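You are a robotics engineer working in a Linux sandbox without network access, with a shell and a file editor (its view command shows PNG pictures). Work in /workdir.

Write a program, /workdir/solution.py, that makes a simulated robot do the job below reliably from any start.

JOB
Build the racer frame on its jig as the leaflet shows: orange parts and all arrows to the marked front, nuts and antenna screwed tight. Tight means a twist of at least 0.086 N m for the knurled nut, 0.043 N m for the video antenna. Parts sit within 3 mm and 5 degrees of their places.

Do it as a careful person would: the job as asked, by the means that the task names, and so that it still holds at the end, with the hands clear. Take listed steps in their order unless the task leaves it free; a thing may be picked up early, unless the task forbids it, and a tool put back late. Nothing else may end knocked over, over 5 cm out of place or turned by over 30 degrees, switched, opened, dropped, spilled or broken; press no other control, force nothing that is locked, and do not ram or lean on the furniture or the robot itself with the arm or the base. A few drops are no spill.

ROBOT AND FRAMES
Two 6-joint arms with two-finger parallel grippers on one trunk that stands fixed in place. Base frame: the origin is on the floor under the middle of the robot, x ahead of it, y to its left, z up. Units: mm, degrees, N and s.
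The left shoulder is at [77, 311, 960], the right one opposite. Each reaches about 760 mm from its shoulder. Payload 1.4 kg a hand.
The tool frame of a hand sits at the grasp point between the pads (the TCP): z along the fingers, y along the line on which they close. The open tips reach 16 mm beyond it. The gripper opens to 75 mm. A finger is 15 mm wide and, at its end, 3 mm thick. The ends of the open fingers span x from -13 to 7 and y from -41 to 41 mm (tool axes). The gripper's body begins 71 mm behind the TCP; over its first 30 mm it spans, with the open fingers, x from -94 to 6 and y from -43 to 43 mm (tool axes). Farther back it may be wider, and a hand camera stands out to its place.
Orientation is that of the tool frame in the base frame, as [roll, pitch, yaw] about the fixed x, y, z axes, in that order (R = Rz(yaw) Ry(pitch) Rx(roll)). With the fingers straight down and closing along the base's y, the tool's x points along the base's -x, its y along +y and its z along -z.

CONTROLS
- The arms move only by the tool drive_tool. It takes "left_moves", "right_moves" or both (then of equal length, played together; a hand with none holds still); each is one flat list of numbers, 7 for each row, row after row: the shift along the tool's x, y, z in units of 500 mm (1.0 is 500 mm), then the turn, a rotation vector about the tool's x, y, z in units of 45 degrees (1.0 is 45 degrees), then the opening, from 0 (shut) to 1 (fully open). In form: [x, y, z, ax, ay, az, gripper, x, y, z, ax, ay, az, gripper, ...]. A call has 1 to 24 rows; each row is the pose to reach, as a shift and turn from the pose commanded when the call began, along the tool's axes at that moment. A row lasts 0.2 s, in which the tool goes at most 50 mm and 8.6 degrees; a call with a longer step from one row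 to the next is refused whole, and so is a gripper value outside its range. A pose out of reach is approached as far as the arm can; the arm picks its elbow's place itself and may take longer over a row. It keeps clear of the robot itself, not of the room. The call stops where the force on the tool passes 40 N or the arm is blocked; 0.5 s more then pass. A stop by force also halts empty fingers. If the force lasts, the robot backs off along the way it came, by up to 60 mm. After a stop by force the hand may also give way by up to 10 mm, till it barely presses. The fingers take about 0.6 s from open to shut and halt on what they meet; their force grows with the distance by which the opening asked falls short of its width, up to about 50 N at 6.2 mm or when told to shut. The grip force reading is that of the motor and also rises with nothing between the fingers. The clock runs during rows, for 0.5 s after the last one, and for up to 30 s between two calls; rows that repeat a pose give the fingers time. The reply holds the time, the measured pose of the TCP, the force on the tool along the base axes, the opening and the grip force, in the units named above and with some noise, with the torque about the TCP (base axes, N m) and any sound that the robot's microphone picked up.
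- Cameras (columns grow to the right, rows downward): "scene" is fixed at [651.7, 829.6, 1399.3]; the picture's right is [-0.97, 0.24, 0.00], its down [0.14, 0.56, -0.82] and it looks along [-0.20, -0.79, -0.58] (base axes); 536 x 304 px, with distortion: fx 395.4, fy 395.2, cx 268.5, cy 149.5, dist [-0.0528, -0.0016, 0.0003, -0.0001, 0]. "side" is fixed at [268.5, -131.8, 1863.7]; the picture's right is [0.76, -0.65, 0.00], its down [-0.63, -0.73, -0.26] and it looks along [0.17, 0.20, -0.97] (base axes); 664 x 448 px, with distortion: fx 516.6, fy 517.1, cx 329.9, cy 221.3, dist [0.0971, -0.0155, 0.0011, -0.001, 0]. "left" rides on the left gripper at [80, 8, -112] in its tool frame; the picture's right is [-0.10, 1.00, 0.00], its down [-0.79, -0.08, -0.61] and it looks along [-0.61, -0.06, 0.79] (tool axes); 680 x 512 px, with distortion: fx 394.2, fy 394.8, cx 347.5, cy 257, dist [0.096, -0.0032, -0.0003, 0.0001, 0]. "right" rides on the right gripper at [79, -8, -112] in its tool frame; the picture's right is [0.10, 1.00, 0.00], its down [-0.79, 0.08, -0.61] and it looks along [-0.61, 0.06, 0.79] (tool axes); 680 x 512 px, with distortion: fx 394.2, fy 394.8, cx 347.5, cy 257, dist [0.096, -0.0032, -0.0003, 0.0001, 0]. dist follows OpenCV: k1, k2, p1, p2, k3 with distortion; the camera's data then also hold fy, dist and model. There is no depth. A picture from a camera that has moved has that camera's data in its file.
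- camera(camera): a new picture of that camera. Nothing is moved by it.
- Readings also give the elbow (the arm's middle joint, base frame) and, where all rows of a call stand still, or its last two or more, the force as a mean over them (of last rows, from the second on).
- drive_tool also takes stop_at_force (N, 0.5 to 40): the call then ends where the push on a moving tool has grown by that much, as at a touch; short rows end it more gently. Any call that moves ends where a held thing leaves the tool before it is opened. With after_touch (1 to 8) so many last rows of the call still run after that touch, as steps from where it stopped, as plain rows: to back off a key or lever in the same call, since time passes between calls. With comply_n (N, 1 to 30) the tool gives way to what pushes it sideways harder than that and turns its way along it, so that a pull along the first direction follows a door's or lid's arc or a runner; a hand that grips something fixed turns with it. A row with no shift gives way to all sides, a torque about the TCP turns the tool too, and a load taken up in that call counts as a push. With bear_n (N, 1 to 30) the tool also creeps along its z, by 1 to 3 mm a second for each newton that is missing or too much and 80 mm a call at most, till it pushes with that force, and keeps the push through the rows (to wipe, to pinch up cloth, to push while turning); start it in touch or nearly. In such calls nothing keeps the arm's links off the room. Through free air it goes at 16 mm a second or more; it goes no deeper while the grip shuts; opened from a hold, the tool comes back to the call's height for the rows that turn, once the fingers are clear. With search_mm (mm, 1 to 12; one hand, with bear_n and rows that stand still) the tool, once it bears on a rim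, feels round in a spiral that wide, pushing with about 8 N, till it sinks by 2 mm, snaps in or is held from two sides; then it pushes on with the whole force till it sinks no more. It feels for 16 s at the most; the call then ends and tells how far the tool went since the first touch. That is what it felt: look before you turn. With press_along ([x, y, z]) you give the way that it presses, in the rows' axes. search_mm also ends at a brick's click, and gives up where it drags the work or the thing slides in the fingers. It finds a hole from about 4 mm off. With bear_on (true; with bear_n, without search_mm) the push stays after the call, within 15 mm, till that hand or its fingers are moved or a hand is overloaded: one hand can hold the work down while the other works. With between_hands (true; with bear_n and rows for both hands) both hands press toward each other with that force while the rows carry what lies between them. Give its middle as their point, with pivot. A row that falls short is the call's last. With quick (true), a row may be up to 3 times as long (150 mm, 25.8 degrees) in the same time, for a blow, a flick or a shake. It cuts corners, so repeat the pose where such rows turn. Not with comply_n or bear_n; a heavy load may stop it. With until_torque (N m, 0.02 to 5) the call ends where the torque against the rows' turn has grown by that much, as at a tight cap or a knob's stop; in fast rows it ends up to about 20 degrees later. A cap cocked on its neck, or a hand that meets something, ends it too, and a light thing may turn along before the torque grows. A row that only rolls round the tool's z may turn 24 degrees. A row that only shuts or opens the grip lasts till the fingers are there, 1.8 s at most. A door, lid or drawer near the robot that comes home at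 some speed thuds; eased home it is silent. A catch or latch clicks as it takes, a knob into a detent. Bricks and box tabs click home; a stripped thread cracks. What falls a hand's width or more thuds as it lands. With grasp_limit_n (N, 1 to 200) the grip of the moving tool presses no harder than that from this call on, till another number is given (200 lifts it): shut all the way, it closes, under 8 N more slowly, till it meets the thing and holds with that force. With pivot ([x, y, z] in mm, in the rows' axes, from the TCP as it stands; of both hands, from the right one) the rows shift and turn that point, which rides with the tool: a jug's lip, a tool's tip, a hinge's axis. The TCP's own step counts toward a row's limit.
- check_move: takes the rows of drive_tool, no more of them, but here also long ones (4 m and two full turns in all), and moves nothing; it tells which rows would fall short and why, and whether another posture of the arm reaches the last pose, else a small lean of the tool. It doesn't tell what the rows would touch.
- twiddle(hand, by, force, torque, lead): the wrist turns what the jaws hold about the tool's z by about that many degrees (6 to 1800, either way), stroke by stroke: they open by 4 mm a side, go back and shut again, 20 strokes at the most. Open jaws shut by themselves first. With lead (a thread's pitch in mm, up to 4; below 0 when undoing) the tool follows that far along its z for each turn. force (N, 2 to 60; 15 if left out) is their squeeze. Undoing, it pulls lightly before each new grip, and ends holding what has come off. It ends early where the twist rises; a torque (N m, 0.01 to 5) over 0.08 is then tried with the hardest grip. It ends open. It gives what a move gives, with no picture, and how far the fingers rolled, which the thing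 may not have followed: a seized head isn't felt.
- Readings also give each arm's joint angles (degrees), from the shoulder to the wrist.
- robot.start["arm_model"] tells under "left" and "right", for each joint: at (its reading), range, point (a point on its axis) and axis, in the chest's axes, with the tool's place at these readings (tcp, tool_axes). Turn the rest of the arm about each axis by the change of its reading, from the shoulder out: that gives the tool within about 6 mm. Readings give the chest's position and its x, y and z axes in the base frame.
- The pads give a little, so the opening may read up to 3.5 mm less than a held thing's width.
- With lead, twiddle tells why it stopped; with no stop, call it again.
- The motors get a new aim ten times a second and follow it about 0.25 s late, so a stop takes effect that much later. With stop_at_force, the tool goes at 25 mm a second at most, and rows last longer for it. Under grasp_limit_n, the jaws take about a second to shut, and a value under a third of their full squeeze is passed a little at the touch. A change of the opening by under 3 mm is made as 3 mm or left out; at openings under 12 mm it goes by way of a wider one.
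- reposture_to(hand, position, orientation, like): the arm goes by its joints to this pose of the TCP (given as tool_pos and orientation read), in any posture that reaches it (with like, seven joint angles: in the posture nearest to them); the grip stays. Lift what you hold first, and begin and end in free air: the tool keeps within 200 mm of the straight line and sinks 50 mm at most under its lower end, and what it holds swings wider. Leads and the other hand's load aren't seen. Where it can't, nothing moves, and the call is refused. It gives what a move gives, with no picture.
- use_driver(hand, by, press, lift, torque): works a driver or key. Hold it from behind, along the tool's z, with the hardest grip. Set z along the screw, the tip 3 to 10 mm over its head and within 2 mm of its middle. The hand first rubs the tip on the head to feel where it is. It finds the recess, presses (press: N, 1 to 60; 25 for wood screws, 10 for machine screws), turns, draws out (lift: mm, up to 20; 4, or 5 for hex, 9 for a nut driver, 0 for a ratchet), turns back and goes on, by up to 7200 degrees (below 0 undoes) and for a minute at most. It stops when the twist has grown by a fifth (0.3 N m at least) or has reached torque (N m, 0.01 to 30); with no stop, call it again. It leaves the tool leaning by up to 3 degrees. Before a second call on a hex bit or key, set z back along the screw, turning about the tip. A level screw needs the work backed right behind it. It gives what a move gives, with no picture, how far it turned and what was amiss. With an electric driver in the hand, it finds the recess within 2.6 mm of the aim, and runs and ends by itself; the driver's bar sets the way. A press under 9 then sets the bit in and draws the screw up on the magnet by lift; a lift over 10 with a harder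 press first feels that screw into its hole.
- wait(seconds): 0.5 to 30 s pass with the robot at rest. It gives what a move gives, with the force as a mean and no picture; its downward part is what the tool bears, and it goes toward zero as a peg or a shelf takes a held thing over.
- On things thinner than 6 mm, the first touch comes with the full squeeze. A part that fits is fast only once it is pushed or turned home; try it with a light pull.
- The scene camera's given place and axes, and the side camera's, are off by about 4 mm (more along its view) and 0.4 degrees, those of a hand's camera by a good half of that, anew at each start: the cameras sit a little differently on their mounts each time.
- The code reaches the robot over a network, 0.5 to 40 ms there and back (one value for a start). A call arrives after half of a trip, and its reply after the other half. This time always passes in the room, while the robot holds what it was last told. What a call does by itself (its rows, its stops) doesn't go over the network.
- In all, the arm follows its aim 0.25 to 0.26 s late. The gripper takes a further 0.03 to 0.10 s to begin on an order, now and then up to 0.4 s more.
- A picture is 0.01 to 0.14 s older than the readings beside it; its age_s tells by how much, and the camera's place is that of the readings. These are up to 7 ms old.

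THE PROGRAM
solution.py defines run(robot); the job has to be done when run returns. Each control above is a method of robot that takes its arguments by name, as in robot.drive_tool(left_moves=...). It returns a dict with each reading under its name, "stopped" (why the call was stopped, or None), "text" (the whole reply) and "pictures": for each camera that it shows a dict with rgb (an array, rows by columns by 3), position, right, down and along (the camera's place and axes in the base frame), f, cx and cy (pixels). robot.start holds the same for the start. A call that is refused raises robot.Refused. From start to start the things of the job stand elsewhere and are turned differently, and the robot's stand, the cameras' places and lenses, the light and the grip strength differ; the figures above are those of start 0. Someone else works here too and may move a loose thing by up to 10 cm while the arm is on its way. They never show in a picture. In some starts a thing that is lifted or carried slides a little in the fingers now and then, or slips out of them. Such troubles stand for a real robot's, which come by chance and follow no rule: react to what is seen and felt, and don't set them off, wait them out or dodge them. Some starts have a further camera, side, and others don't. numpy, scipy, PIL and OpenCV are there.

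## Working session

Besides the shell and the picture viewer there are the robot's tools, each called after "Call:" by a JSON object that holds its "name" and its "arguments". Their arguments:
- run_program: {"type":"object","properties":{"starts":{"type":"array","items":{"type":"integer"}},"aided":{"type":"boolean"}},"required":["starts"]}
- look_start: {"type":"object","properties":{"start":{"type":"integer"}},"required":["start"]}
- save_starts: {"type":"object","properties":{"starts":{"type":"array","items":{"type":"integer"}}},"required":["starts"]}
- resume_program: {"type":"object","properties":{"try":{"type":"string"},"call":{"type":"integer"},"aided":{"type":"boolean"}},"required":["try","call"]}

Start 0 reads:
t: 0.0
left_tool_pos: [260.2, 467.0, 973.9]
left_orientation: [179.1, 0.1, 180.0]
left_force: [-0.6, 0.2, 0.0]
left_torque: [0.02, -0.04, -0.03]
left_gripper_width: 75.0
left_gripper_force: 0.0
left_joint angles: [-34.0, 4.6, 0.0, 101.2, 73.6, 90.7, -34.0]
left_elbow: [93.8, 323.0, 1222.9]
right_tool_pos: [264.7, -461.3, 973.2]
right_orientation: [-179.3, 0.0, 179.8]
right_force: [0.6, -0.2, 0.8]
right_torque: [-0.03, 0.0, 0.0]
right_gripper_width: 75.0
right_gripper_force: 0.0
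right_joint angles: [-32.7, 4.9, 0.0, 101.0, 73.7, 90.6, -32.5]
right_elbow: [96.0, -323.2, 1222.8]
chest position: [0.2, -0.1, 960.0]
chest axes: [[1.0, 0.0004, 0.0], [-0.0004, 1.0, 0.0], [0.0, 0.0, 1.0]]
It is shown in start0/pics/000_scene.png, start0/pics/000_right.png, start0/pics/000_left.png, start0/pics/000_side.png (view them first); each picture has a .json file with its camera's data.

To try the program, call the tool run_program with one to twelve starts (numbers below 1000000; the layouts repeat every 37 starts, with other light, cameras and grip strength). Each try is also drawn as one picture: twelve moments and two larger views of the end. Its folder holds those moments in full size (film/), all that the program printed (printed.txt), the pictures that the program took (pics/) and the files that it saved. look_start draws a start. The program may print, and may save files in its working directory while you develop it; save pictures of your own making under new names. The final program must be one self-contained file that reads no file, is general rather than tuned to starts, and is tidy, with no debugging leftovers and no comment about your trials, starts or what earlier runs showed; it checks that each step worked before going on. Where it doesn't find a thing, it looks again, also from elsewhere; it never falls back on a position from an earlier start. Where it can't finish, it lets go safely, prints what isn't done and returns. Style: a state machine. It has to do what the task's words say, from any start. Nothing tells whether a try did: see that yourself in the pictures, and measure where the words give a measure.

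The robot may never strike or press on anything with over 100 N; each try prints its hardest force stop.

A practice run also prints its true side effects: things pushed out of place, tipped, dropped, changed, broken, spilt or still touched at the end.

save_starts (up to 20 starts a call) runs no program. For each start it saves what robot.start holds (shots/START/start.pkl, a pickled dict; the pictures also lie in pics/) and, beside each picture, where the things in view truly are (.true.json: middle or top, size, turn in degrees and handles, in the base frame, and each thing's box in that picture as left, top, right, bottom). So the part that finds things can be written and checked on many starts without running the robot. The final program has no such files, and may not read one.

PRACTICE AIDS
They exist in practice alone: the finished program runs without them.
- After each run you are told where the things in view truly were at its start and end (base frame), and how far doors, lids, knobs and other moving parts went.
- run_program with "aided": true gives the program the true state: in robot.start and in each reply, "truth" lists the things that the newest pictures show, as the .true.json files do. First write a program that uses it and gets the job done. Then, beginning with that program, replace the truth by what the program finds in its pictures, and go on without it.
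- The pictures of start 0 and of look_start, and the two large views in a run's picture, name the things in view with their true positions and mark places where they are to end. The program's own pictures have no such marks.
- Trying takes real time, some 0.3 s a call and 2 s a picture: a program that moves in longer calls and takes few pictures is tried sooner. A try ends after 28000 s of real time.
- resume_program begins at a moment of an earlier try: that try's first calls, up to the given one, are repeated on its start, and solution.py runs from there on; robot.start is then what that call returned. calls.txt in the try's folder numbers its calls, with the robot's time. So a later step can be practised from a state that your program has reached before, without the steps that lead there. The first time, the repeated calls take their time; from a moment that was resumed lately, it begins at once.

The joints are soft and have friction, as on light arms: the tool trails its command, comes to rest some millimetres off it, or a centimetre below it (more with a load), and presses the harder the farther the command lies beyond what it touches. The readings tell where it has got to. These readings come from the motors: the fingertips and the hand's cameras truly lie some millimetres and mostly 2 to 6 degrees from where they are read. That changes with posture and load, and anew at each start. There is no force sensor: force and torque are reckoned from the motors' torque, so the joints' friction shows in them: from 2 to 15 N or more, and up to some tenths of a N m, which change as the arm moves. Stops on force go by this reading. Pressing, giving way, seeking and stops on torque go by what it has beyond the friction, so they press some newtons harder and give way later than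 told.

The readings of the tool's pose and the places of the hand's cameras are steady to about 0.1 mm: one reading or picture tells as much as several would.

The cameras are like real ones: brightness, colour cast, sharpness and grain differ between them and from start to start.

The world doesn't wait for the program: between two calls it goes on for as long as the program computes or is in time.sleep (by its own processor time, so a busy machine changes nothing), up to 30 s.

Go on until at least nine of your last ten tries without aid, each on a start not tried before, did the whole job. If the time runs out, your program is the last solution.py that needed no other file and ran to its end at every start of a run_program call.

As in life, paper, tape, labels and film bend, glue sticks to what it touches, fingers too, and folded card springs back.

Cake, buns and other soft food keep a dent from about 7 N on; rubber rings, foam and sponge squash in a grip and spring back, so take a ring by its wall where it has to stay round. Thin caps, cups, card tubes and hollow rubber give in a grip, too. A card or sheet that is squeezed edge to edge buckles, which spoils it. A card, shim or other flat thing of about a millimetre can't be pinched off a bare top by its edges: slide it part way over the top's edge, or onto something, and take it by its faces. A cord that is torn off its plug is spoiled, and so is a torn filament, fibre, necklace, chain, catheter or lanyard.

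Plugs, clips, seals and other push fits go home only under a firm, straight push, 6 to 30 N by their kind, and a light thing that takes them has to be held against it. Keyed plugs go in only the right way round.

```bash
cd /workdir; ls -laR . | head -60; nproc; free -g; python3 --version; pip list 2>/dev/null
```

```text
.:
total 16
drwxr-xr-x  4 agent agent 4096 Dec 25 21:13 .
drwxr-xr-x 22 root  root  4096 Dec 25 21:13 ..
drwxr-xr-x  2 agent agent 4096 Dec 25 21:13 pics
drwxr-xr-x  3 agent agent 4096 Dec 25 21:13 start0

./pics:
total 8
drwxr-xr-x 2 agent agent 4096 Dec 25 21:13 .
drwxr-xr-x 4 agent agent 4096 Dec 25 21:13 ..

./start0:
total 12
drwxr-xr-x 3 agent agent 4096 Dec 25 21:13 .
drwxr-xr-x 4 agent agent 4096 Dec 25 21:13 ..
drwxr-xr-x 2 agent agent 4096 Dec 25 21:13 pics

./start0/pics:
total 1604
drwxr-xr-x 2 agent agent   4096 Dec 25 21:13 .
drwxr-xr-x 3 agent agent   4096 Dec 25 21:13 ..
-rw-r--r-- 1 agent agent    275 Jan  1  1970 000_left.json
-rw-r--r-- 1 agent agent 495197 Jan  1  1970 000_left.png
-rw-r--r-- 1 agent agent    276 Jan  1  1970 000_right.json
-rw-r--r-- 1 agent agent 382735 Jan  1  1970 000_right.png
-rw-r--r-- 1 agent agent    276 Jan  1  1970 000_scene.json
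-rw-r--r-- 1 agent agent 245832 Jan  1  1970 000_scene.png
-rw-r--r-- 1 agent agent    275 Jan  1  1970 000_side.json
-rw-r--r-- 1 agent agent 486549 Jan  1  1970 000_side.png
2
               total        used        free      shared  buff/cache   available
Mem:               3           0           3           0           0           3
Swap:              0           0           0
Python 3.13.15
```

View /workdir/start0/pics/000_scene.png

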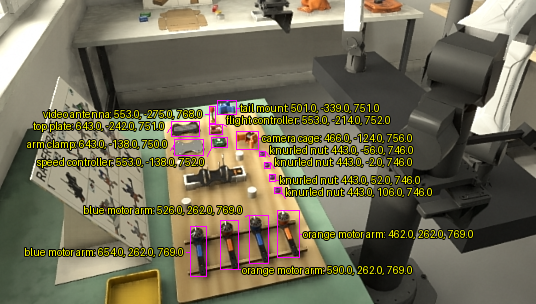

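View /workdir/start0/pics/000_right.png

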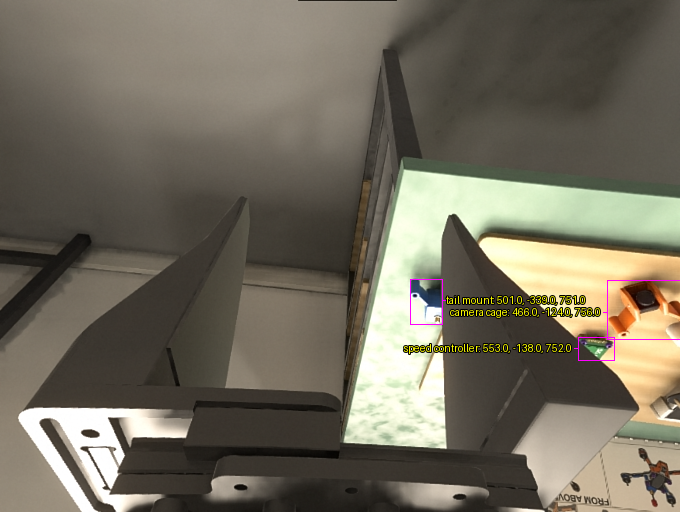

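View /workdir/start0/pics/000_left.png

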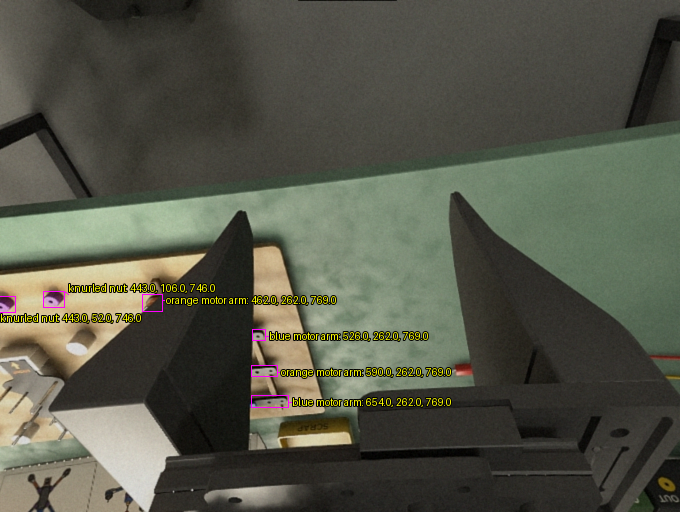

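View /workdir/start0/pics/000_side.png

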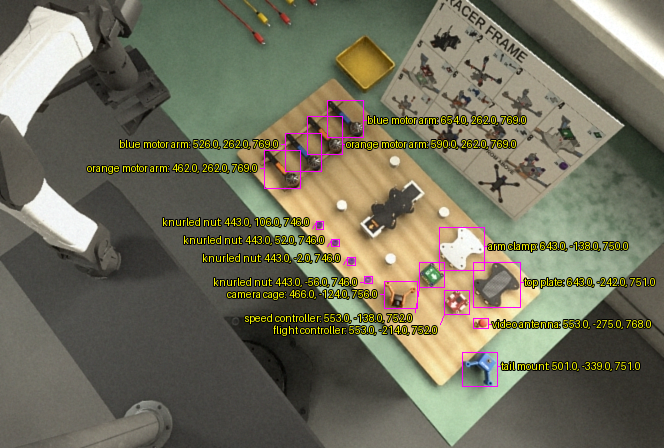

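Call:
{"name": "save_starts", "arguments": {"starts": [0,1,2,3,4,5,6,7,8,9,10,11,12,13,14,15,16,17,18,19]}}

```text
shots/0: start.pkl, pics/000_scene.true.json, pics/000_right.true.json, pics/000_left.true.json, pics/000_side.true.json
shots/1: start.pkl, pics/000_scene.true.json, pics/000_right.true.json, pics/000_left.true.json, pics/000_side.true.json
shots/2: start.pkl, pics/000_scene.true.json, pics/000_right.true.json, pics/000_left.true.json, pics/000_side.true.json
shots/3: start.pkl, pics/000_scene.true.json, pics/000_right.true.json, pics/000_left.true.json, pics/000_side.true.json
shots/4: start.pkl, pics/000_scene.true.json, pics/000_right.true.json, pics/000_left.true.json, pics/000_side.true.json
shots/5: start.pkl, pics/000_scene.true.json, pics/000_right.true.json, pics/000_left.true.json, pics/000_side.true.json
shots/6: start.pkl, pics/000_scene.true.json, pics/000_right.true.json, pics/000_left.true.json, pics/000_side.true.json
shots/7: start.pkl, pics/000_scene.true.json, pics/000_right.true.json, pics/000_left.true.json, pics/000_side.true.json
shots/8: start.pkl, pics/000_scene.true.json, pics/000_right.true.json, pics/000_left.true.json, pics/000_side.true.json
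shots/9: start.pkl, pics/000_scene.true.json, pics/000_right.true.json, pics/000_left.true.json, pics/000_side.true.json
shots/10: start.pkl, pics/000_scene.true.json, pics/000_right.true.json, pics/000_left.true.json, pics/000_side.true.json
shots/11: start.pkl, pics/000_scene.true.json, pics/000_right.true.json, pics/000_left.true.json, pics/000_side.true.json
shots/12: start.pkl, pics/000_scene.true.json, pics/000_right.true.json, pics/000_left.true.json, pics/000_side.true.json
shots/13: start.pkl, pics/000_scene.true.json, pics/000_right.true.json, pics/000_left.true.json, pics/000_side.true.json
shots/14: start.pkl, pics/000_scene.true.json, pics/000_right.true.json, pics/000_left.true.json, pics/000_side.true.json
shots/15: start.pkl, pics/000_scene.true.json, pics/000_right.true.json, pics/000_left.true.json, pics/000_side.true.json
shots/16: start.pkl, pics/000_scene.true.json, pics/000_right.true.json, pics/000_left.true.json, pics/000_side.true.json
shots/17: start.pkl, pics/000_scene.true.json, pics/000_right.true.json, pics/000_left.true.json, pics/000_side.true.json
shots/18: start.pkl, pics/000_scene.true.json, pics/000_right.true.json, pics/000_left.true.json, pics/000_side.true.json
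shots/19: start.pkl, pics/000_scene.true.json, pics/000_right.true.json, pics/000_left.true.json, pics/000_side.true.json
```

```bash
cd /workdir; cat start0/pics/*.json; python3 -c "
import numpy, scipy, cv2, PIL; print(numpy.__version__, scipy.__version__, cv2.__version__, PIL.__version__)"; python3 -c "import matplotlib" ; python3 -c "import torch"; python3 -c "import sklearn"; python3 -c "import numba"; which gcc g++ cc clang; df -h /workdir
```

```text
{"position": [181.4, 473.1, 1086.4], "right": [0.0983, 0.9951, 0.0163], "down": [0.7854, -0.0877, 0.6128], "along": [0.6112, -0.0473, -0.7901], "f": 394.2, "cx": 347.5, "cy": 257.0, "fy": 394.8, "dist": [0.096, -0.0032, -0.0003, 0.0001, 0], "model": "radial", "age_s": 0.044}{"position": [184.7, -467.5, 1085.0], "right": [-0.0947, 0.9954, -0.0111], "down": [0.7871, 0.0816, 0.6113], "along": [0.6095, 0.0491, -0.7913], "f": 394.2, "cx": 347.5, "cy": 257.0, "fy": 394.8, "dist": [0.096, -0.0032, -0.0003, 0.0001, 0], "model": "radial", "age_s": 0.045}{"position": [651.7, 829.6, 1399.3], "right": [-0.9708, 0.2399, 0.0], "down": [0.1379, 0.5583, -0.8181], "along": [-0.1962, -0.7942, -0.5751], "f": 395.4, "cx": 268.5, "cy": 149.5, "fy": 395.2, "dist": [-0.0528, -0.0016, 0.0003, -0.0001, 0], "model": "radial", "age_s": 0.049}{"position": [268.5, -131.8, 1863.7], "right": [0.7571, -0.6533, 0.0], "down": [-0.6306, -0.7308, -0.2613], "along": [0.1707, 0.1978, -0.9653], "f": 516.6, "cx": 329.9, "cy": 221.3, "fy": 517.1, "dist": [0.0971, -0.0155, 0.0011, -0.001, 0], "model": "radial", "age_s": 0.038}2.3.5 1.16.1 4.12.0 12.3.0
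Filesystem      Size  Used Avail Use% Mounted on
/dev/vda        252G  1.5G   80G   2% /Traceback (most recent call last):
  File "<string>", line 1, in <module>
    import matplotlib
ModuleNotFoundError: No module named 'matplotlib'
Traceback (most recent call last):
  File "<string>", line 1, in <module>
    import torch
ModuleNotFoundError: No module named 'torch'
Traceback (most recent call last):
  File "<string>", line 1, in <module>
    import sklearn
ModuleNotFoundError: No module named 'sklearn'
Traceback (most recent call last):
  File "<string>", line 1, in <module>
    import numba
ModuleNotFoundError: No module named 'numba'
which: no gcc in (/usr/local/sbin:/usr/local/bin:/usr/sbin:/usr/bin:/sbin:/bin)
which: no g++ in (/usr/local/sbin:/usr/local/bin:/usr/sbin:/usr/bin:/sbin:/bin)
which: no cc in (/usr/local/sbin:/usr/local/bin:/usr/sbin:/usr/bin:/sbin:/bin)
which: no clang in (/usr/local/sbin:/usr/local/bin:/usr/sbin:/usr/bin:/sbin:/bin)
```

Call:
{"name": "save_starts", "arguments": {"starts": [20,21,22,23,24,25,26,27,28,29,30,31,32,33,34,35,36]}}

```text
shots/20: start.pkl, pics/000_scene.true.json, pics/000_right.true.json, pics/000_left.true.json, pics/000_side.true.json
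shots/21: start.pkl, pics/000_scene.true.json, pics/000_right.true.json, pics/000_left.true.json, pics/000_side.true.json
shots/22: start.pkl, pics/000_scene.true.json, pics/000_right.true.json, pics/000_left.true.json, pics/000_side.true.json
shots/23: start.pkl, pics/000_scene.true.json, pics/000_right.true.json, pics/000_left.true.json, pics/000_side.true.json
shots/24: start.pkl, pics/000_scene.true.json, pics/000_right.true.json, pics/000_left.true.json, pics/000_side.true.json
shots/25: start.pkl, pics/000_scene.true.json, pics/000_right.true.json, pics/000_left.true.json, pics/000_side.true.json
shots/26: start.pkl, pics/000_scene.true.json, pics/000_right.true.json, pics/000_left.true.json, pics/000_side.true.json
shots/27: start.pkl, pics/000_scene.true.json, pics/000_right.true.json, pics/000_left.true.json, pics/000_side.true.json
shots/28: start.pkl, pics/000_scene.true.json, pics/000_right.true.json, pics/000_left.true.json, pics/000_side.true.json
shots/29: start.pkl, pics/000_scene.true.json, pics/000_right.true.json, pics/000_left.true.json, pics/000_side.true.json
shots/30: start.pkl, pics/000_scene.true.json, pics/000_right.true.json, pics/000_left.true.json, pics/000_side.true.json
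shots/31: start.pkl, pics/000_scene.true.json, pics/000_right.true.json, pics/000_left.true.json, pics/000_side.true.json
shots/32: start.pkl, pics/000_scene.true.json, pics/000_right.true.json, pics/000_left.true.json, pics/000_side.true.json
shots/33: start.pkl, pics/000_scene.true.json, pics/000_right.true.json, pics/000_left.true.json, pics/000_side.true.json
shots/34: start.pkl, pics/000_scene.true.json, pics/000_right.true.json, pics/000_left.true.json, pics/000_side.true.json
shots/35: start.pkl, pics/000_scene.true.json, pics/000_right.true.json, pics/000_left.true.json, pics/000_side.true.json
shots/36: start.pkl, pics/000_scene.true.json, pics/000_right.true.json, pics/000_left.true.json, pics/000_side.true.json
```

```bash
cd /workdir; ls shots/0 shots/0/pics; python3 -c "
import json,pickle
d=json.load(open('shots/0/pics/000_side.true.json'))
if isinstance(d,dict):
  for k,v in d.items():
    if isinstance(v,list):
      print(k)
      for x in v: print('  ',x)
    else: print(k,v)
else:
  for x in d: print(x)
s=pickle.load(open('shots/0/start.pkl','rb'))
for k,v in s.items():
  if k=='pictures':
    for c,p in v.items(): print(c,{a:(b if a!='rgb' else b.shape) for a,b in p.items()})
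  else: print(k,repr(v)[:3000])
"
```

```text
shots/0:
pics
start.pkl

shots/0/pics:
000_left.json
000_left.png
000_left.true.json
000_right.json
000_right.png
000_right.true.json
000_scene.json
000_scene.png
000_scene.true.json
000_side.json
000_side.png
000_side.true.json
time_s 0.0
things
   {'name': 'orange motor arm', 'centre': [462.0, 262.0, 769.0], 'size': [116.0, 28.0, 40.0], 'yaw': -90.0, 'tilt': 0, 'foot_top_z': [749.0, 789.0], 'box': [264, 150, 300, 188]}
   {'name': 'orange motor arm', 'centre': [590.0, 262.0, 769.0], 'size': [116.0, 28.0, 40.0], 'yaw': -90.0, 'tilt': 0, 'foot_top_z': [749.0, 789.0], 'box': [307, 116, 342, 154]}
   {'name': 'blue motor arm', 'centre': [526.0, 262.0, 769.0], 'size': [116.0, 28.0, 40.0], 'yaw': -90.0, 'tilt': 0, 'foot_top_z': [749.0, 789.0], 'box': [285, 133, 321, 171]}
   {'name': 'blue motor arm', 'centre': [654.0, 262.0, 769.0], 'size': [116.0, 28.0, 40.0], 'yaw': -90.0, 'tilt': 0, 'foot_top_z': [749.0, 789.0], 'box': [327, 100, 363, 137]}
   {'name': 'arm clamp', 'centre': [643.0, -138.0, 750.0], 'size': [74.0, 82.0, 2.0], 'yaw': -90.0, 'tilt': 0, 'foot_top_z': [749.0, 751.0], 'box': [439, 227, 484, 270]}
   {'name': 'speed controller', 'centre': [553.0, -138.0, 752.0], 'size': [40.0, 40.0, 8.0], 'yaw': 0.0, 'tilt': 0, 'foot_top_z': [748.0, 756.0], 'box': [419, 262, 444, 287]}
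   {'name': 'flight controller', 'centre': [553.0, -214.0, 752.0], 'size': [38.0, 38.0, 8.0], 'yaw': -90.0, 'tilt': 0, 'foot_top_z': [748.0, 756.0], 'box': [444, 290, 469, 314]}
   {'name': 'camera cage', 'centre': [466.0, -124.0, 756.0], 'size': [67.0, 50.0, 31.0], 'yaw': -54.0, 'tilt': 0, 'foot_top_z': [741.0, 772.0], 'box': [384, 281, 417, 308]}
   {'name': 'tail mount', 'centre': [501.0, -339.0, 751.0], 'size': [67.0, 47.0, 39.0], 'yaw': -81.0, 'tilt': 6, 'foot_top_z': [728.0, 774.0], 'box': [462, 352, 497, 386]}
   {'name': 'top plate', 'centre': [643.0, -242.0, 751.0], 'size': [74.0, 82.0, 4.0], 'yaw': -90.0, 'tilt': 0, 'foot_top_z': [749.0, 753.0], 'box': [473, 262, 520, 307]}
   {'name': 'knurled nut', 'centre': [443.0, 106.0, 746.0], 'size': [15.0, 15.0, 10.0], 'yaw': -90.0, 'tilt': 0, 'foot_top_z': [741.0, 751.0], 'box': [316, 221, 323, 229]}
   {'name': 'knurled nut', 'centre': [443.0, 52.0, 746.0], 'size': [15.0, 15.0, 10.0], 'yaw': -90.0, 'tilt': 0, 'foot_top_z': [741.0, 751.0], 'box': [331, 239, 339, 246]}
   {'name': 'knurled nut', 'centre': [443.0, -2.0, 746.0], 'size': [15.0, 15.0, 10.0], 'yaw': -90.0, 'tilt': 0, 'foot_top_z': [741.0, 751.0], 'box': [347, 257, 355, 265]}
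   {'name': 'knurled nut', 'centre': [443.0, -56.0, 746.0], 'size': [15.0, 15.0, 10.0], 'yaw': -90.0, 'tilt': 0, 'foot_top_z': [741.0, 751.0], 'box': [364, 276, 372, 283]}
   {'name': 'video antenna', 'centre': [553.0, -275.0, 768.0], 'size': [17.0, 17.0, 54.0], 'yaw': -90.0, 'tilt': 0, 'foot_top_z': [741.0, 795.0], 'box': [473, 318, 488, 328]}
stopped None
text 't: 0.0\nleft_tool_pos: [260.2, 467.0, 973.9]\nleft_orientation: [179.1, 0.1, 180.0]\nleft_force: [-0.6, 0.2, 0.0]\nleft_torque: [0.02, -0.04, -0.03]\nleft_gripper_width: 75.0\nleft_gripper_force: 0.0\nleft_joint angles: [-34.0, 4.6, 0.0, 101.2, 73.6, 90.7, -34.0]\nleft_elbow: [93.8, 323.0, 1222.9]\nright_tool_pos: [264.7, -461.3, 973.2]\nright_orientation: [-179.3, 0.0, 179.8]\nright_force: [0.6, -0.2, 0.8]\nright_torque: [-0.03, 0.0, 0.0]\nright_gripper_width: 75.0\nright_gripper_force: 0.0\nright_joint angles: [-32.7, 4.9, 0.0, 101.0, 73.7, 90.6, -32.5]\nright_elbow: [96.0, -323.2, 1222.8]\nchest position: [0.2, -0.1, 960.0]\nchest axes: [[1.0, 0.0004, 0.0], [-0.0004, 1.0, 0.0], [0.0, 0.0, 1.0]]'
t 0.0
left_tool_pos [260.2, 467.0, 973.9]
left_orientation [179.1, 0.1, 180.0]
left_force [-0.6, 0.2, 0.0]
left_torque [0.02, -0.04, -0.03]
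left_gripper_width 75.0
left_gripper_force 0.0
left_joint angles [-34.0, 4.6, 0.0, 101.2, 73.6, 90.7, -34.0]
left_elbow [93.8, 323.0, 1222.9]
right_tool_pos [264.7, -461.3, 973.2]
right_orientation [-179.3, 0.0, 179.8]
right_force [0.6, -0.2, 0.8]
right_torque [-0.03, 0.0, 0.0]
right_gripper_width 75.0
right_gripper_force 0.0
right_joint angles [-32.7, 4.9, 0.0, 101.0, 73.7, 90.6, -32.5]
right_elbow [96.0, -323.2, 1222.8]
chest position [0.2, -0.1, 960.0]
chest axes [[1.0, 0.0004, 0.0], [-0.0004, 1.0, 0.0], [0.0, 0.0, 1.0]]
scene {'position': array([ 651.7,  829.6, 1399.3]), 'right': array([-0.9708,  0.2399,  0.    ]), 'down': array([ 0.1379,  0.5583, -0.8181]), 'along': array([-0.1962, -0.7942, -0.5751]), 'f': 395.4, 'cx': 268.5, 'cy': 149.5, 'fy': 395.2, 'dist': array([-0.0528, -0.0016,  0.0003, -0.0001,  0.    ]), 'model': 'radial', 'age_s': 0.049, 'rgb': (304, 536, 3)}
right {'position': array([ 184.7, -467.5, 1085. ]), 'right': array([-0.0947,  0.9954, -0.0111]), 'down': array([0.7871, 0.0816, 0.6113]), 'along': array([ 0.6095,  0.0491, -0.7913]), 'f': 394.2, 'cx': 347.5, 'cy': 257.0, 'fy': 394.8, 'dist': array([ 0.096 , -0.0032, -0.0003,  0.0001,  0.    ]), 'model': 'radial', 'age_s': 0.045, 'rgb': (512, 680, 3)}
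left {'position': array([ 181.4,  473.1, 1086.4]), 'right': array([0.0983, 0.9951, 0.0163]), 'down': array([ 0.7854, -0.0877,  0.6128]), 'along': array([ 0.6112, -0.0473, -0.7901]), 'f': 394.2, 'cx': 347.5, 'cy': 257.0, 'fy': 394.8, 'dist': array([ 0.096 , -0.0032, -0.0003,  0.0001,  0.    ]), 'model': 'radial', 'age_s': 0.044, 'rgb': (512, 680, 3)}
side {'position': array([ 268.5, -131.8, 1863.7]), 'right': array([ 0.7571, -0.6533,  0.    ]), 'down': array([-0.6306, -0.7308, -0.2613]), 'along': array([ 0.1707,  0.1978, -0.9653]), 'f': 516.6, 'cx': 329.9, 'cy': 221.3, 'fy': 517.1, 'dist': array([ 0.0971, -0.0155,  0.0011, -0.001 ,  0.    ]), 'model': 'radial', 'age_s': 0.038, 'rgb': (448, 664, 3)}
arm_model {'left': {'at': [-33.95, 4.63, 0.0, 101.19, 73.6, 90.66, -34.02], 'range': [[-148.0, 173.0], [-88.0, 118.0], [0.0, 0.0], [2.0, 175.0], [-88.0, 88.0], [2.0, 178.0], [-118.0, 118.0]], 'point': [[60.0, 300.0, -40.9], [76.6, 311.1, 0.0], [76.6, 311.1, 0.0], [94.3, 323.1, 263.1], [303.4, 463.9, 254.1], [336.8, 486.4, 180.5], [304.1, 464.8, 144.8]], 'axis': [[0.0, 0.0, -1.0], [-0.5585, 0.8295, 0.0], [0.0, 0.0, 0.0], [-0.5585, 0.8295, 0.0], [-0.5585, 0.8295, 0.0], [0.8294, 0.5585, 0.0101], [-0.002, -0.0151, 0.9999]], 'slides': [False, False, False, False, False, False, False], 'tcp': [260.3, 466.9, 13.7], 'tool_axes': [[-1.0, 0.0011, -0.0019], [0.0011, 0.9999, 0.0151], [0.002, 0.0151, -0.9999]]}, 'right': {'at': [-32.68, 4.95, 0.0, 100.98, 73.72, 90.62, -32.51], 'range': [[-148.0, 173.0], [-88.0, 118.0], [0.0, 0.0], [2.0, 175.0], [-88.0, 88.0], [2.0, 178.0], [-118.0, 118.0]], 'point': [[60.0, -300.0, -40.9], [76.8, -310.8, 0.0], [76.8, -310.8, 0.0], [96.0, -323.1, 263.0], [308.2, -459.2, 253.5], [341.8, -480.8, 179.7], [308.5, -459.9, 144.2]], 'axis': [[0.0, 0.0, 1.0], [0.54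, 0.8417, 0.0], [0.0, 0.0, 0.0], [0.54, 0.8417, 0.0], [0.54, 0.8417, 0.0], [-0.8417, 0.54, -0.0062], [-0.0006, -0.0124, -0.9999]], 'slides': [False, False, False, False, False, False, False], 'tcp': [264.4, -461.4, 13.2], 'tool_axes': [[-1.0, 0.0031, 0.0006], [0.0031, 0.9999, -0.0124], [-0.0006, -0.0124, -0.9999]]}}
```

```bash
cd /workdir; mkdir -p dev view; cat > dev/summ.py <<'E'
import json,pickle,glob,os
for s in range(37):
    st=pickle.load(open(f'shots/{s}/start.pkl','rb'))
    things={}
    for f in glob.glob(f'shots/{s}/pics/*.true.json'):
        for t in json.load(open(f))['things']:
            things[(t['name'],tuple(t['centre']))]=t
    p=st['pictures']
    print(s,list(p.keys()),'scene',p['scene']['position'].round(),p['scene']['rgb'].shape[:2],round(p['scene']['f']), 'L',p['left']['rgb'].shape[:2],round(p['left']['f']),'chest',st['chest position'], len(things))
    if s<8:
      print('    ','; '.join(f"{t['name'].split()[0][:4]}{t['name'].split()[-1][:3]} {[int(v) for v in t['centre']]} {int(t['yaw'])}/{t['tilt']}" for t in sorted(things.values(),key=lambda t:t['name'])))
E
python3 dev/summ.py
python3 -c "
import cv2,numpy as np
ims=[cv2.resize(cv2.imread(f'shots/{s}/pics/000_scene.png'),(480,280)) for s in range(1,13)]
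cv2.imwrite('view/m.png',np.vstack([np.hstack(ims[i:i+3]) for i in range(0,12,3)]))
"
```

```text
0 ['scene', 'right', 'left', 'side'] scene [ 652.  830. 1399.] (304, 536) 395 L (512, 680) 394 chest [0.2, -0.1, 960.0] 15
     armcla [643, -138, 750] -90/0; bluearm [526, 262, 769] -90/0; bluearm [654, 262, 769] -90/0; camecag [466, -124, 756] -54/0; fligcon [553, -214, 752] -90/0; knurnut [443, 106, 746] -90/0; knurnut [443, 52, 746] -90/0; knurnut [443, -2, 746] -90/0; knurnut [443, -56, 746] -90/0; oranarm [462, 262, 769] -90/0; oranarm [590, 262, 769] -90/0; speecon [553, -138, 752] 0/0; tailmou [501, -339, 751] -81/6; toppla [643, -242, 751] -90/0; videant [553, -275, 768] -90/0
1 ['scene', 'right', 'left', 'side'] scene [ 917.  113. 1696.] (304, 536) 395 L (512, 680) 394 chest [0.0, 0.1, 960.0] 16
     armcla [543, -238, 750] -90/0; bluearm [426, 162, 769] -90/0; bluearm [554, 162, 769] -90/0; bottpla [488, -75, 781] -90/0; camecag [498, -439, 745] 173/0; fligcon [453, -314, 752] -90/0; knurnut [343, 6, 746] -90/0; knurnut [332, -33, 746] -58/0; knurnut [325, -121, 746] 19/0; knurnut [343, -156, 746] -90/0; oranarm [362, 162, 769] -90/0; oranarm [490, 162, 769] -90/0; speecon [453, -238, 752] 0/0; tailmou [347, -399, 760] 30/0; toppla [543, -342, 751] -90/0; videant [453, -375, 768] -90/0
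2 ['scene', 'right', 'left', 'side'] scene [ 552.  603. 1456.] (304, 536) 354 L (512, 680) 394 chest [0.1, -0.1, 960.1] 16
     armcla [643, -238, 750] -90/0; bluearm [526, 162, 769] -90/0; bluearm [654, 162, 769] -90/0; camecag [394, -241, 751] -152/28; fligcon [553, -314, 752] -90/0; framboa [558, -75, 745] -90/0; knurnut [443, 6, 746] -90/0; knurnut [438, -33, 746] 6/0; knurnut [443, -102, 746] -90/0; knurnut [426, -170, 746] -123/0; oranarm [462, 162, 769] -90/0; oranarm [590, 162, 769] -90/0; speecon [553, -238, 752] 0/0; tailmou [380, -330, 749] -115/0; toppla [643, -342, 751] -90/0; videant [553, -375, 768] -90/0
3 ['scene', 'right', 'left', 'side'] scene [ 349.  647. 1629.] (304, 536) 363 L (512, 680) 394 chest [0.0, -0.0, 959.9] 16
     armcla [593, -138, 750] -90/0; bluearm [476, 262, 769] -90/0; bluearm [604, 262, 769] -90/0; camecag [400, -165, 756] 95/0; fligcon [503, -214, 752] -90/0; knurnut [393, 106, 746] -90/0; knurnut [412, 47, 746] -50/0; knurnut [393, -2, 746] -90/0; knurnut [405, -38, 746] -17/0; oranarm [412, 262, 769] -90/0; oranarm [540, 262, 769] -90/0; poweplu [590, 566, 736] -90/90; speecon [503, -138, 752] 0/0; tailmou [319, -281, 753] 65/90; toppla [593, -242, 751] -90/0; videant [504, -77, 749] 80/87
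4 ['scene', 'right', 'left', 'side'] scene [ 886.  313. 1571.] (304, 536) 330 L (512, 680) 394 chest [0.2, 0.0, 960.0] 16
     armcla [543, -138, 750] -90/0; bluearm [426, 262, 769] -90/0; bluearm [554, 262, 769] -90/0; bottpla [488, 25, 781] -90/0; camecag [364, -143, 756] 106/0; fligcon [453, -214, 752] -90/0; knurnut [343, 106, 746] -90/0; knurnut [362, 49, 746] -36/0; knurnut [343, -2, 746] -90/0; knurnut [343, -56, 746] -90/0; oranarm [362, 262, 769] -90/0; oranarm [490, 262, 769] -90/0; speecon [453, -138, 752] 0/0; tailmou [332, -294, 760] -127/0; toppla [543, -242, 751] -90/0; videant [453, -275, 768] -90/0
5 ['scene', 'right', 'left', 'side'] scene [ 236.  503. 1712.] (304, 536) 379 L (512, 680) 394 chest [0.1, 0.1, 959.9] 16
     armcla [593, -238, 750] -90/0; bluearm [476, 162, 769] -90/0; bluearm [604, 162, 769] -90/0; camecag [333, -227, 745] 78/0; fligcon [503, -314, 752] -90/0; knurnut [374, 0, 746] -122/0; knurnut [387, -55, 746] 118/0; knurnut [377, -122, 746] 168/0; knurnut [393, -156, 746] -90/0; oranarm [412, 162, 769] -90/0; oranarm [540, 162, 769] -90/0; poweplu [590, 466, 736] -90/90; speecon [503, -238, 752] 0/0; tailmou [329, -399, 749] -32/0; toppla [593, -342, 751] -90/0; videant [503, -375, 768] -90/0
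6 ['scene', 'right', 'left', 'side'] scene [ 183.  538. 1650.] (304, 536) 292 L (512, 680) 394 chest [0.1, 0.1, 960.0] 16
     armcla [593, -288, 750] -90/0; bluearm [476, 112, 769] -90/0; bluearm [604, 112, 769] -90/0; camecag [434, -482, 747] 85/7; fligcon [503, -364, 752] -90/0; knurnut [393, -44, 746] -90/0; knurnut [393, -98, 746] -90/0; knurnut [403, -145, 746] -96/0; knurnut [384, -212, 746] 158/0; oranarm [412, 112, 769] -90/0; oranarm [540, 112, 769] -90/0; poweplu [590, 416, 736] -90/90; speecon [503, -288, 752] 0/0; tailmou [325, -310, 753] 96/90; toppla [593, -392, 751] -90/0; videant [510, -420, 749] -156/87
7 ['scene', 'right', 'left', 'side'] scene [ 500. -710. 1444.] (304, 536) 334 L (512, 680) 394 chest [-0.0, -0.1, 960.1] 16
     armcla [643, -138, 750] -90/0; bluearm [526, 262, 769] -90/0; bluearm [654, 262, 769] -90/0; camecag [443, -137, 756] 75/0; fligcon [553, -214, 752] -90/0; framboa [558, 25, 745] -90/0; knurnut [443, 106, 746] -90/0; knurnut [454, 36, 746] -23/0; knurnut [443, -2, 746] -90/0; knurnut [443, -56, 746] -90/0; oranarm [462, 262, 769] -90/0; oranarm [590, 262, 769] -90/0; speecon [553, -138, 752] 0/0; tailmou [440, -313, 760] 72/0; toppla [643, -242, 751] -90/0; videant [553, -275, 768] -90/0
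8 ['scene', 'right', 'left', 'side'] scene [ 886.  651. 1454.] (304, 536) 395 L (512, 680) 394 chest [-0.1, -0.0, 960.0] 16
9 ['scene', 'right', 'left', 'side'] scene [ 353. -614. 1687.] (304, 536) 348 L (512, 680) 394 chest [-0.0, 0.0, 959.8] 16
10 ['scene', 'right', 'left', 'side'] scene [ 256. -758. 1990.] (304, 536) 395 L (512, 680) 394 chest [0.0, -0.0, 960.0] 16
11 ['scene', 'right', 'left', 'side'] scene [ 520.  831. 1427.] (304, 536) 395 L (512, 680) 394 chest [0.1, 0.0, 960.0] 15
12 ['scene', 'right', 'left', 'side'] scene [ 703. -701. 1433.] (304, 536) 353 L (512, 680) 394 chest [0.1, -0.1, 960.0] 16
13 ['scene', 'right', 'left', 'side'] scene [  381. -1140.  1635.] (304, 536) 395 L (512, 680) 394 chest [-0.1, 0.2, 960.1] 16
14 ['scene', 'right', 'left', 'side'] scene [ 778. -763. 1396.] (304, 536) 365 L (512, 680) 394 chest [-0.0, 0.1, 959.8] 16
15 ['scene', 'right', 'left', 'side'] scene [ 348.  615. 1374.] (304, 536) 354 L (512, 680) 394 chest [-0.0, 0.0, 960.0] 16
16 ['scene', 'right', 'left', 'side'] scene [  77. -830. 1047.] (304, 536) 395 L (512, 680) 394 chest [-0.0, 0.0, 960.0] 16
17 ['scene', 'right', 'left', 'side'] scene [ -344. -1165.  1918.] (304, 536) 395 L (512, 680) 394 chest [0.0, 0.1, 960.0] 16
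18 ['scene', 'right', 'left', 'side'] scene [ 406. -863. 1405.] (304, 536) 357 L (512, 680) 394 chest [0.1, 0.1, 960.0] 16
19 ['scene', 'right', 'left', 'side'] scene [ 667.  720. 1425.] (304, 536) 395 L (512, 680) 394 chest [0.0, -0.0, 960.0] 16
20 ['scene', 'right', 'left', 'side'] scene [  78.  516. 1639.] (304, 536) 395 L (512, 680) 394 chest [0.1, -0.1, 960.0] 15
21 ['scene', 'right', 'left', 'side'] scene [ 711.  329. 1632.] (304, 536) 339 L (512, 680) 394 chest [-0.0, 0.1, 959.8] 16
22 ['scene', 'right', 'left', 'side'] scene [ 508. -873. 1391.] (304, 536) 387 L (512, 680) 394 chest [0.1, 0.0, 960.0] 16
23 ['scene', 'right', 'left', 'side'] scene [ 740.  666. 1472.] (304, 536) 391 L (512, 680) 394 chest [0.1, 0.0, 959.9] 16
24 ['scene', 'right', 'left', 'side'] scene [ 904.  246. 1491.] (304, 536) 375 L (512, 680) 394 chest [-0.1, 0.1, 959.9] 16
25 ['scene', 'right', 'left', 'side'] scene [1028. -649. 1436.] (304, 536) 372 L (512, 680) 394 chest [-0.1, -0.0, 960.0] 16
26 ['scene', 'right', 'left', 'side'] scene [ 249. -584. 1715.] (304, 536) 358 L (512, 680) 394 chest [-0.1, -0.0, 960.0] 16
27 ['scene', 'right', 'left', 'side'] scene [  94.  757. 1120.] (304, 536) 395 L (512, 680) 394 chest [-0.1, -0.1, 960.1] 16
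28 ['scene', 'right', 'left', 'side'] scene [ 238.  547. 1680.] (304, 536) 372 L (512, 680) 394 chest [0.0, 0.0, 960.1] 16
29 ['scene', 'right', 'left', 'side'] scene [ 457.  657. 1568.] (304, 536) 378 L (512, 680) 394 chest [0.2, -0.1, 960.0] 16
30 ['scene', 'right', 'left', 'side'] scene [ 518.  682. 1530.] (304, 536) 395 L (512, 680) 394 chest [-0.0, -0.1, 960.1] 16
31 ['scene', 'right', 'left', 'side'] scene [ 252. -543. 1679.] (304, 536) 391 L (512, 680) 394 chest [-0.0, -0.0, 959.9] 16
32 ['scene', 'right', 'left', 'side'] scene [ 728.  -46. 1704.] (304, 536) 366 L (512, 680) 394 chest [0.1, -0.1, 960.2] 16
33 ['scene', 'right', 'left', 'side'] scene [ 311. -606. 1648.] (304, 536) 359 L (512, 680) 394 chest [0.1, 0.1, 960.0] 16
34 ['scene', 'right', 'left', 'side'] scene [ 100. -901. 1066.] (304, 536) 395 L (512, 680) 394 chest [-0.0, -0.1, 959.9] 16
35 ['scene', 'right', 'left', 'side'] scene [ 124. -812. 1138.] (304, 536) 395 L (512, 680) 394 chest [0.0, 0.2, 960.0] 16
36 ['scene', 'right', 'left', 'side'] scene [ 478.  794. 1448.] (304, 536) 395 L (512, 680) 394 chest [-0.1, 0.1, 960.0] 16
```

View /workdir/view/m.png

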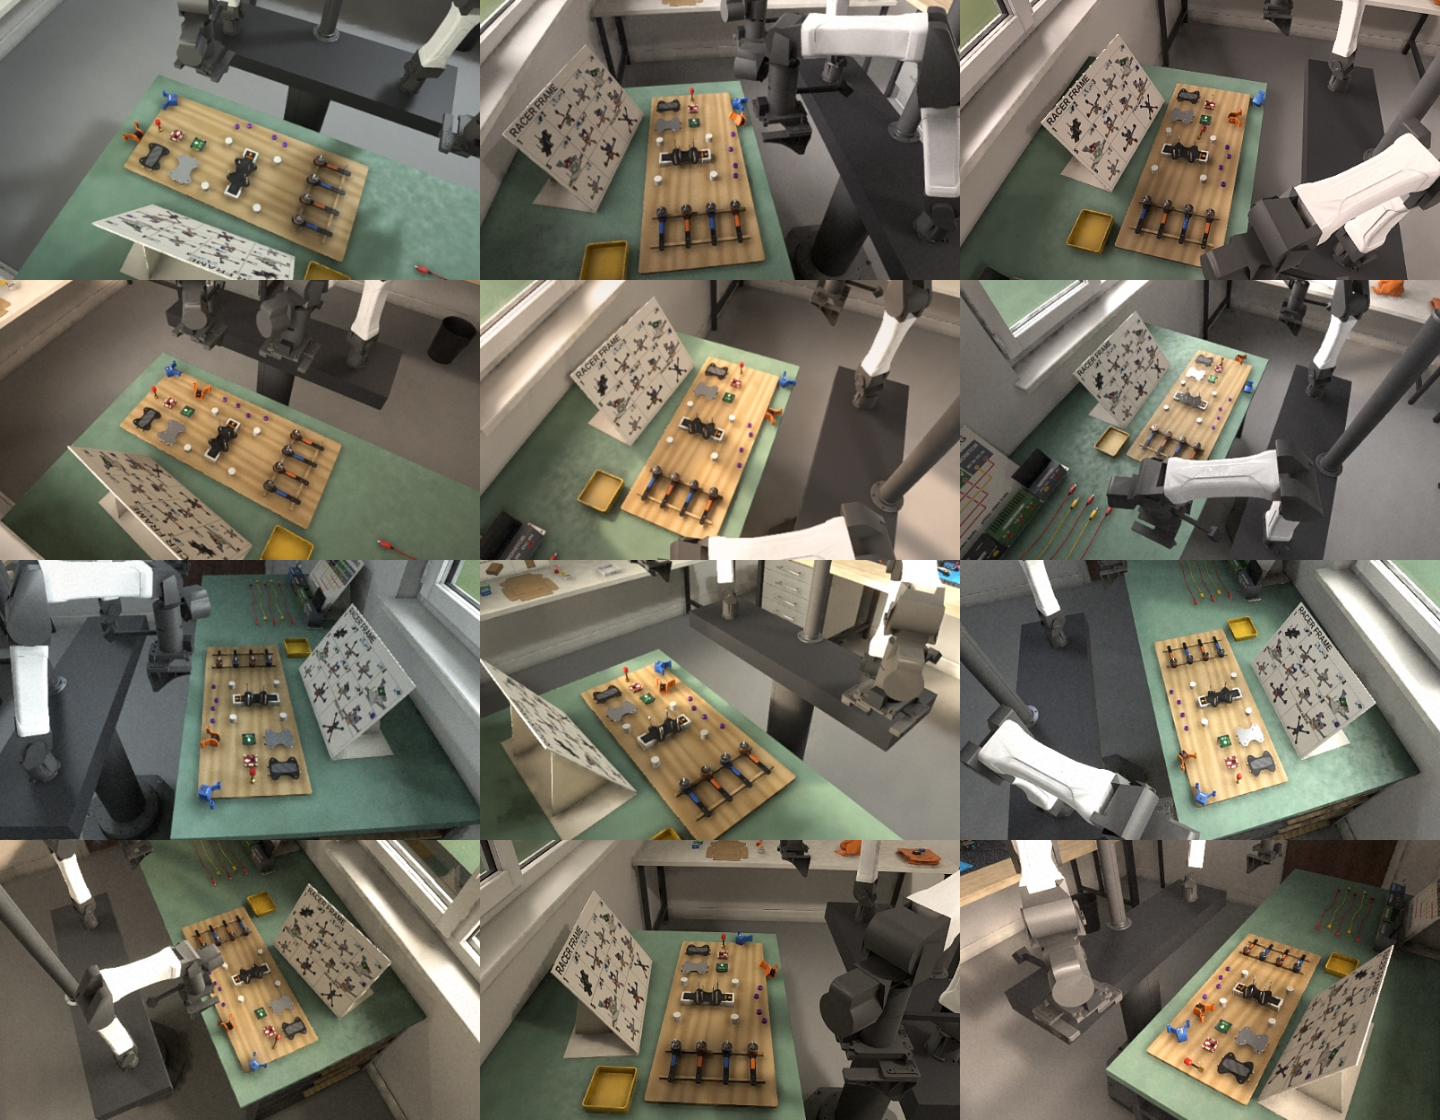

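```bash
cd /workdir; cat > dev/summ.py <<'E'
import json,pickle,glob,os
import numpy as np
seen=set()
for s in range(37):
    things={}
    for f in glob.glob(f'shots/{s}/pics/*.true.json'):
        for t in json.load(open(f))['things']:
            things[(t['name'],tuple(t['centre']))]=t
    T=list(things.values())
    c=[t for t in T if t['name']=='arm clamp'][0]
    o=np.array(c['centre'])-[643-588,-138-25,750]
    out=[]
    for t in sorted(T,key=lambda t:t['name']):
        p=tuple(int(v) for v in np.array(t['centre'])-o)
        key=(t['name'],p,t['yaw'],t['tilt'])
        if key in seen or t['name']=='power plug': continue
        seen.add(key)
        n=t['name'].split()[-1][:4]
        if s>0 and n=='nut': out.append(f"n{p[0]},{p[1]}"+(f"/T{t['tilt']}" if t['tilt'] else ''))
        elif s==0 or n in('plat','boar'): out.append(f"{t['name']} {p} {t['size']} {t['yaw']} {t['foot_top_z']}")
        else: out.append(f"{n} {p[0]},{p[1]},{p[2]} y{int(t['yaw'])}/t{t['tilt']} z{int(t['foot_top_z'][0])}-{int(t['foot_top_z'][1])}")
    print(s,o[:2].astype(int),'; '.join(out))
E
python3 dev/summ.py
```

```text
0 [588  25] arm clamp (55, -163, 750) [74.0, 82.0, 2.0] -90.0 [749.0, 751.0]; blue motor arm (-62, 237, 769) [116.0, 28.0, 40.0] -90.0 [749.0, 789.0]; blue motor arm (66, 237, 769) [116.0, 28.0, 40.0] -90.0 [749.0, 789.0]; camera cage (-122, -149, 756) [67.0, 50.0, 31.0] -54.0 [741.0, 772.0]; flight controller (-35, -239, 752) [38.0, 38.0, 8.0] -90.0 [748.0, 756.0]; knurled nut (-145, 81, 746) [15.0, 15.0, 10.0] -90.0 [741.0, 751.0]; knurled nut (-145, 27, 746) [15.0, 15.0, 10.0] -90.0 [741.0, 751.0]; knurled nut (-145, -27, 746) [15.0, 15.0, 10.0] -90.0 [741.0, 751.0]; knurled nut (-145, -81, 746) [15.0, 15.0, 10.0] -90.0 [741.0, 751.0]; orange motor arm (-126, 237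, 769) [116.0, 28.0, 40.0] -90.0 [749.0, 789.0]; orange motor arm (2, 237, 769) [116.0, 28.0, 40.0] -90.0 [749.0, 789.0]; speed controller (-35, -163, 752) [40.0, 40.0, 8.0] 0.0 [748.0, 756.0]; tail mount (-87, -364, 751) [67.0, 47.0, 39.0] -81.0 [728.0, 774.0]; top plate (55, -267, 751) [74.0, 82.0, 4.0] -90.0 [749.0, 753.0]; video antenna (-35, -300, 768) [17.0, 17.0, 54.0] -90.0 [741.0, 795.0]
1 [488 -75] bottom plate (0, 0, 781) [74.0, 144.0, 44.0] -90.0 [759.0, 803.0]; cage 10,-364,745 y173/t0 z730-761; n-156,42; n-163,-46; moun -141,-324,760 y30/t0 z741-780
2 [588 -75] cage -194,-166,751 y-152/t28 z721-782; frame building board (-30, 0, 745) [680.0, 300.0, 31.0] -90.0 [730.0, 761.0]; n-150,42; n-162,-95; moun -208,-255,749 y-115/t0 z730-769
3 [538  25] cage -138,-190,756 y95/t0 z741-772; n-126,22; n-133,-63; moun -219,-306,753 y65/t90 z712-793; ante -34,-102,749 y80/t87 z739-759
4 [488  25] cage -124,-168,756 y106/t0 z741-772; n-126,24; moun -156,-319,760 y-127/t0 z741-780
5 [538 -75] cage -205,-152,745 y78/t0 z730-761; n-164,75; n-151,20; n-161,-47; moun -209,-324,749 y-32/t0 z730-769
6 [ 538 -125] cage -104,-357,747 y85/t7 z728-766; n-135,-20; n-154,-87; moun -213,-185,753 y96/t90 z712-793; ante -28,-295,749 y-156/t87 z737-760
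7 [588  25] cage -145,-162,756 y75/t0 z741-772; n-134,11; moun -148,-338,760 y72/t0 z741-780
8 [538 -25] cage -110,-179,756 y136/t0 z741-772; n-129,16; n-127,-36; moun -160,-277,760 y-150/t0 z741-780
9 [588 -25] cage -176,-187,756 y-151/t0 z741-772; n-162,77; moun -152,-316,760 y139/t0 z741-780
10 [ 588 -125] cage -168,-154,756 y10/t0 z741-772; n-138,-4; n-150,-71; moun -131,-329,760 y109/t0 z741-780; ante -31,-285,749 y-139/t87 z739-759
11 [588  25] cage -195,-158,751 y-164/t26 z721-781; n-163,77; n-150,42; n-158,-68; moun -103,-344,760 y-36/t0 z741-780
12 [488  25] cage -117,-147,756 y-95/t0 z741-772; n-130,-16; moun -127,-248,760 y-130/t0 z741-780; ante -40,-316,749 y-2/t87 z739-759
13 [538 -75] cage -145,-159,756 y-171/t0 z741-772; moun 53,-367,749 y34/t0 z730-769
14 [538 -25] cage -205,160,745 y99/t0 z730-761; n-132,-5; moun -202,-149,754 y-32/t18 z723-785
15 [488 -75] cage -123,-156,756 y63/t0 z741-772; n-127,94; n-126,-73; moun -150,-321,760 y-26/t0 z741-780; ante -23,-281,749 y140/t87 z739-759
16 [438 -25] cage -160,-159,756 y94/t0 z741-772; n-155,-19; moun -180,-307,760 y-164/t0 z741-780; ante -39,-286,749 y173/t87 z739-759
17 [ 488 -125] cage -30,-78,756 y-180/t0 z741-772; n-135,88; moun -201,-172,751 y19/t7 z728-774; ante -53,-314,748 y176/t86 z735-762
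18 [538 -25] cage -88,-358,747 y72/t7 z728-766; n-154,16; n-163,-92; moun -173,-317,760 y67/t0 z741-780
19 [488 -75] cage -178,-191,756 y141/t0 z741-772; n-147,63; n-165,-69; moun -211,-307,753 y98/t90 z712-793
20 [588  25] cage -176,-161,756 y48/t0 z741-772; n-129,32; n-135,-61; moun -157,-275,760 y-51/t0 z741-780; ante -51,-318,749 y-53/t87 z739-759
21 [438  25] cage -167,-174,756 y9/t0 z741-772; n-147,89; n-129,-4; n-134,-70; moun -176,-333,760 y-83/t0 z741-780; ante -18,-282,749 y152/t87 z739-759
22 [538 -25] cage 26,104,756 y98/t0 z741-772; n-145,-11; moun -104,-260,760 y123/t0 z741-780; ante -23,-312,749 y-104/t87 z739-759
23 [488 -25] cage -31,104,756 y130/t0 z741-772; n-135,79; n-129,-39; moun -134,-307,760 y-40/t0 z741-780; ante -17,-292,749 y-125/t87 z739-759
24 [438  25] cage -138,-162,756 y152/t0 z741-772; n-133,-36; moun -148,-331,760 y-143/t0 z741-780; ante -48,-281,749 y27/t87 z739-759
25 [538 -75] cage -139,-174,756 y-59/t0 z741-772; moun -96,-314,760 y-88/t0 z741-780; ante -18,-316,749 y-158/t87 z739-759
26 [ 588 -125] cage -177,-142,756 y-161/t0 z741-772; n-127,23; moun -111,-300,760 y-30/t0 z741-780
27 [438  25] cage -125,-156,756 y167/t0 z741-772; moun -153,-303,760 y97/t0 z741-780
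28 [538  25] cage -180,-156,756 y130/t0 z741-772; n-162,-18; moun -124,-258,760 y6/t0 z741-780; ante -51,-282,749 y166/t87 z739-759
29 [488 -25] cage -148,-179,756 y168/t0 z741-772; n-146,9; n-132,-27; n-131,-90; moun -161,-311,760 y-91/t0 z741-780; ante -40,-319,749 y-165/t87 z739-759
30 [488 -75] cage -18,91,756 y63/t0 z741-772; n-163,25; n-159,-95; moun -20,-368,749 y3/t0 z730-769
31 [538  75] cage 16,97,756 y158/t0 z741-772; n-138,8; moun -221,-234,754 y88/t90 z730-777; ante -31,-284,749 y-145/t87 z739-759
32 [488 -75] cage -106,-157,756 y173/t0 z741-772; n-129,44; n-135,-96; moun -180,-255,760 y-125/t0 z741-780; ante -30,-282,748 y133/t86 z735-762
33 [538  25] cage -126,-172,756 y-122/t0 z741-772; moun -132,-305,760 y-104/t0 z741-780; ante -12,-315,749 y8/t87 z737-760
34 [438 -75] cage -127,-162,756 y136/t0 z741-772; n-136,77; n-130,-98; moun -207,-287,751 y-2/t6 z728-774; ante -17,-318,749 y-119/t87 z739-759
35 [488 -25] cage -118,-165,756 y-90/t0 z741-772; n-140,16; moun -96,-288,760 y-92/t0 z741-780; ante -15,-312,749 y41/t87 z739-759
36 [538 -25] cage -19,113,756 y-73/t0 z741-772; n-155,61; n-162,-22; moun -99,-90,760 y91/t0 z741-780
```

Call:
{"name": "look_start", "arguments": {"start": 3}}

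```text
t: 0.0
left_tool_pos: [257.5, 462.9, 1001.3]
left_orientation: [179.4, 0.1, -179.8]
left_force: [-0.3, -1.0, -0.1]
left_torque: [-0.02, -0.02, -0.02]
left_gripper_width: 75.2
left_gripper_force: 0.1
left_joint angles: [-33.8, 3.9, 0.0, 95.7, 79.9, 90.4, -33.6]
left_elbow: [92.0, 321.0, 1223.0]
right_tool_pos: [262.4, -459.3, 972.7]
right_orientation: [-179.6, -0.4, -179.9]
right_force: [-0.3, -0.1, 0.7]
right_torque: [0.02, 0.02, 0.0]
right_gripper_width: 75.2
right_gripper_force: 0.1
right_joint angles: [-32.5, 4.8, 0.0, 101.3, 74.0, 90.6, -32.6]
right_elbow: [94.8, -323.2, 1223.0]
chest position: [0.0, -0.0, 959.9]
chest axes: [[1.0, 0.0, 0.0], [0.0, 1.0, 0.0], [0.0, 0.0, 1.0]]
pictures: runs/003_start3/pics/000_scene.png, runs/003_start3/pics/000_right.png, runs/003_start3/pics/000_left.png, runs/003_start3/pics/000_side.png
```

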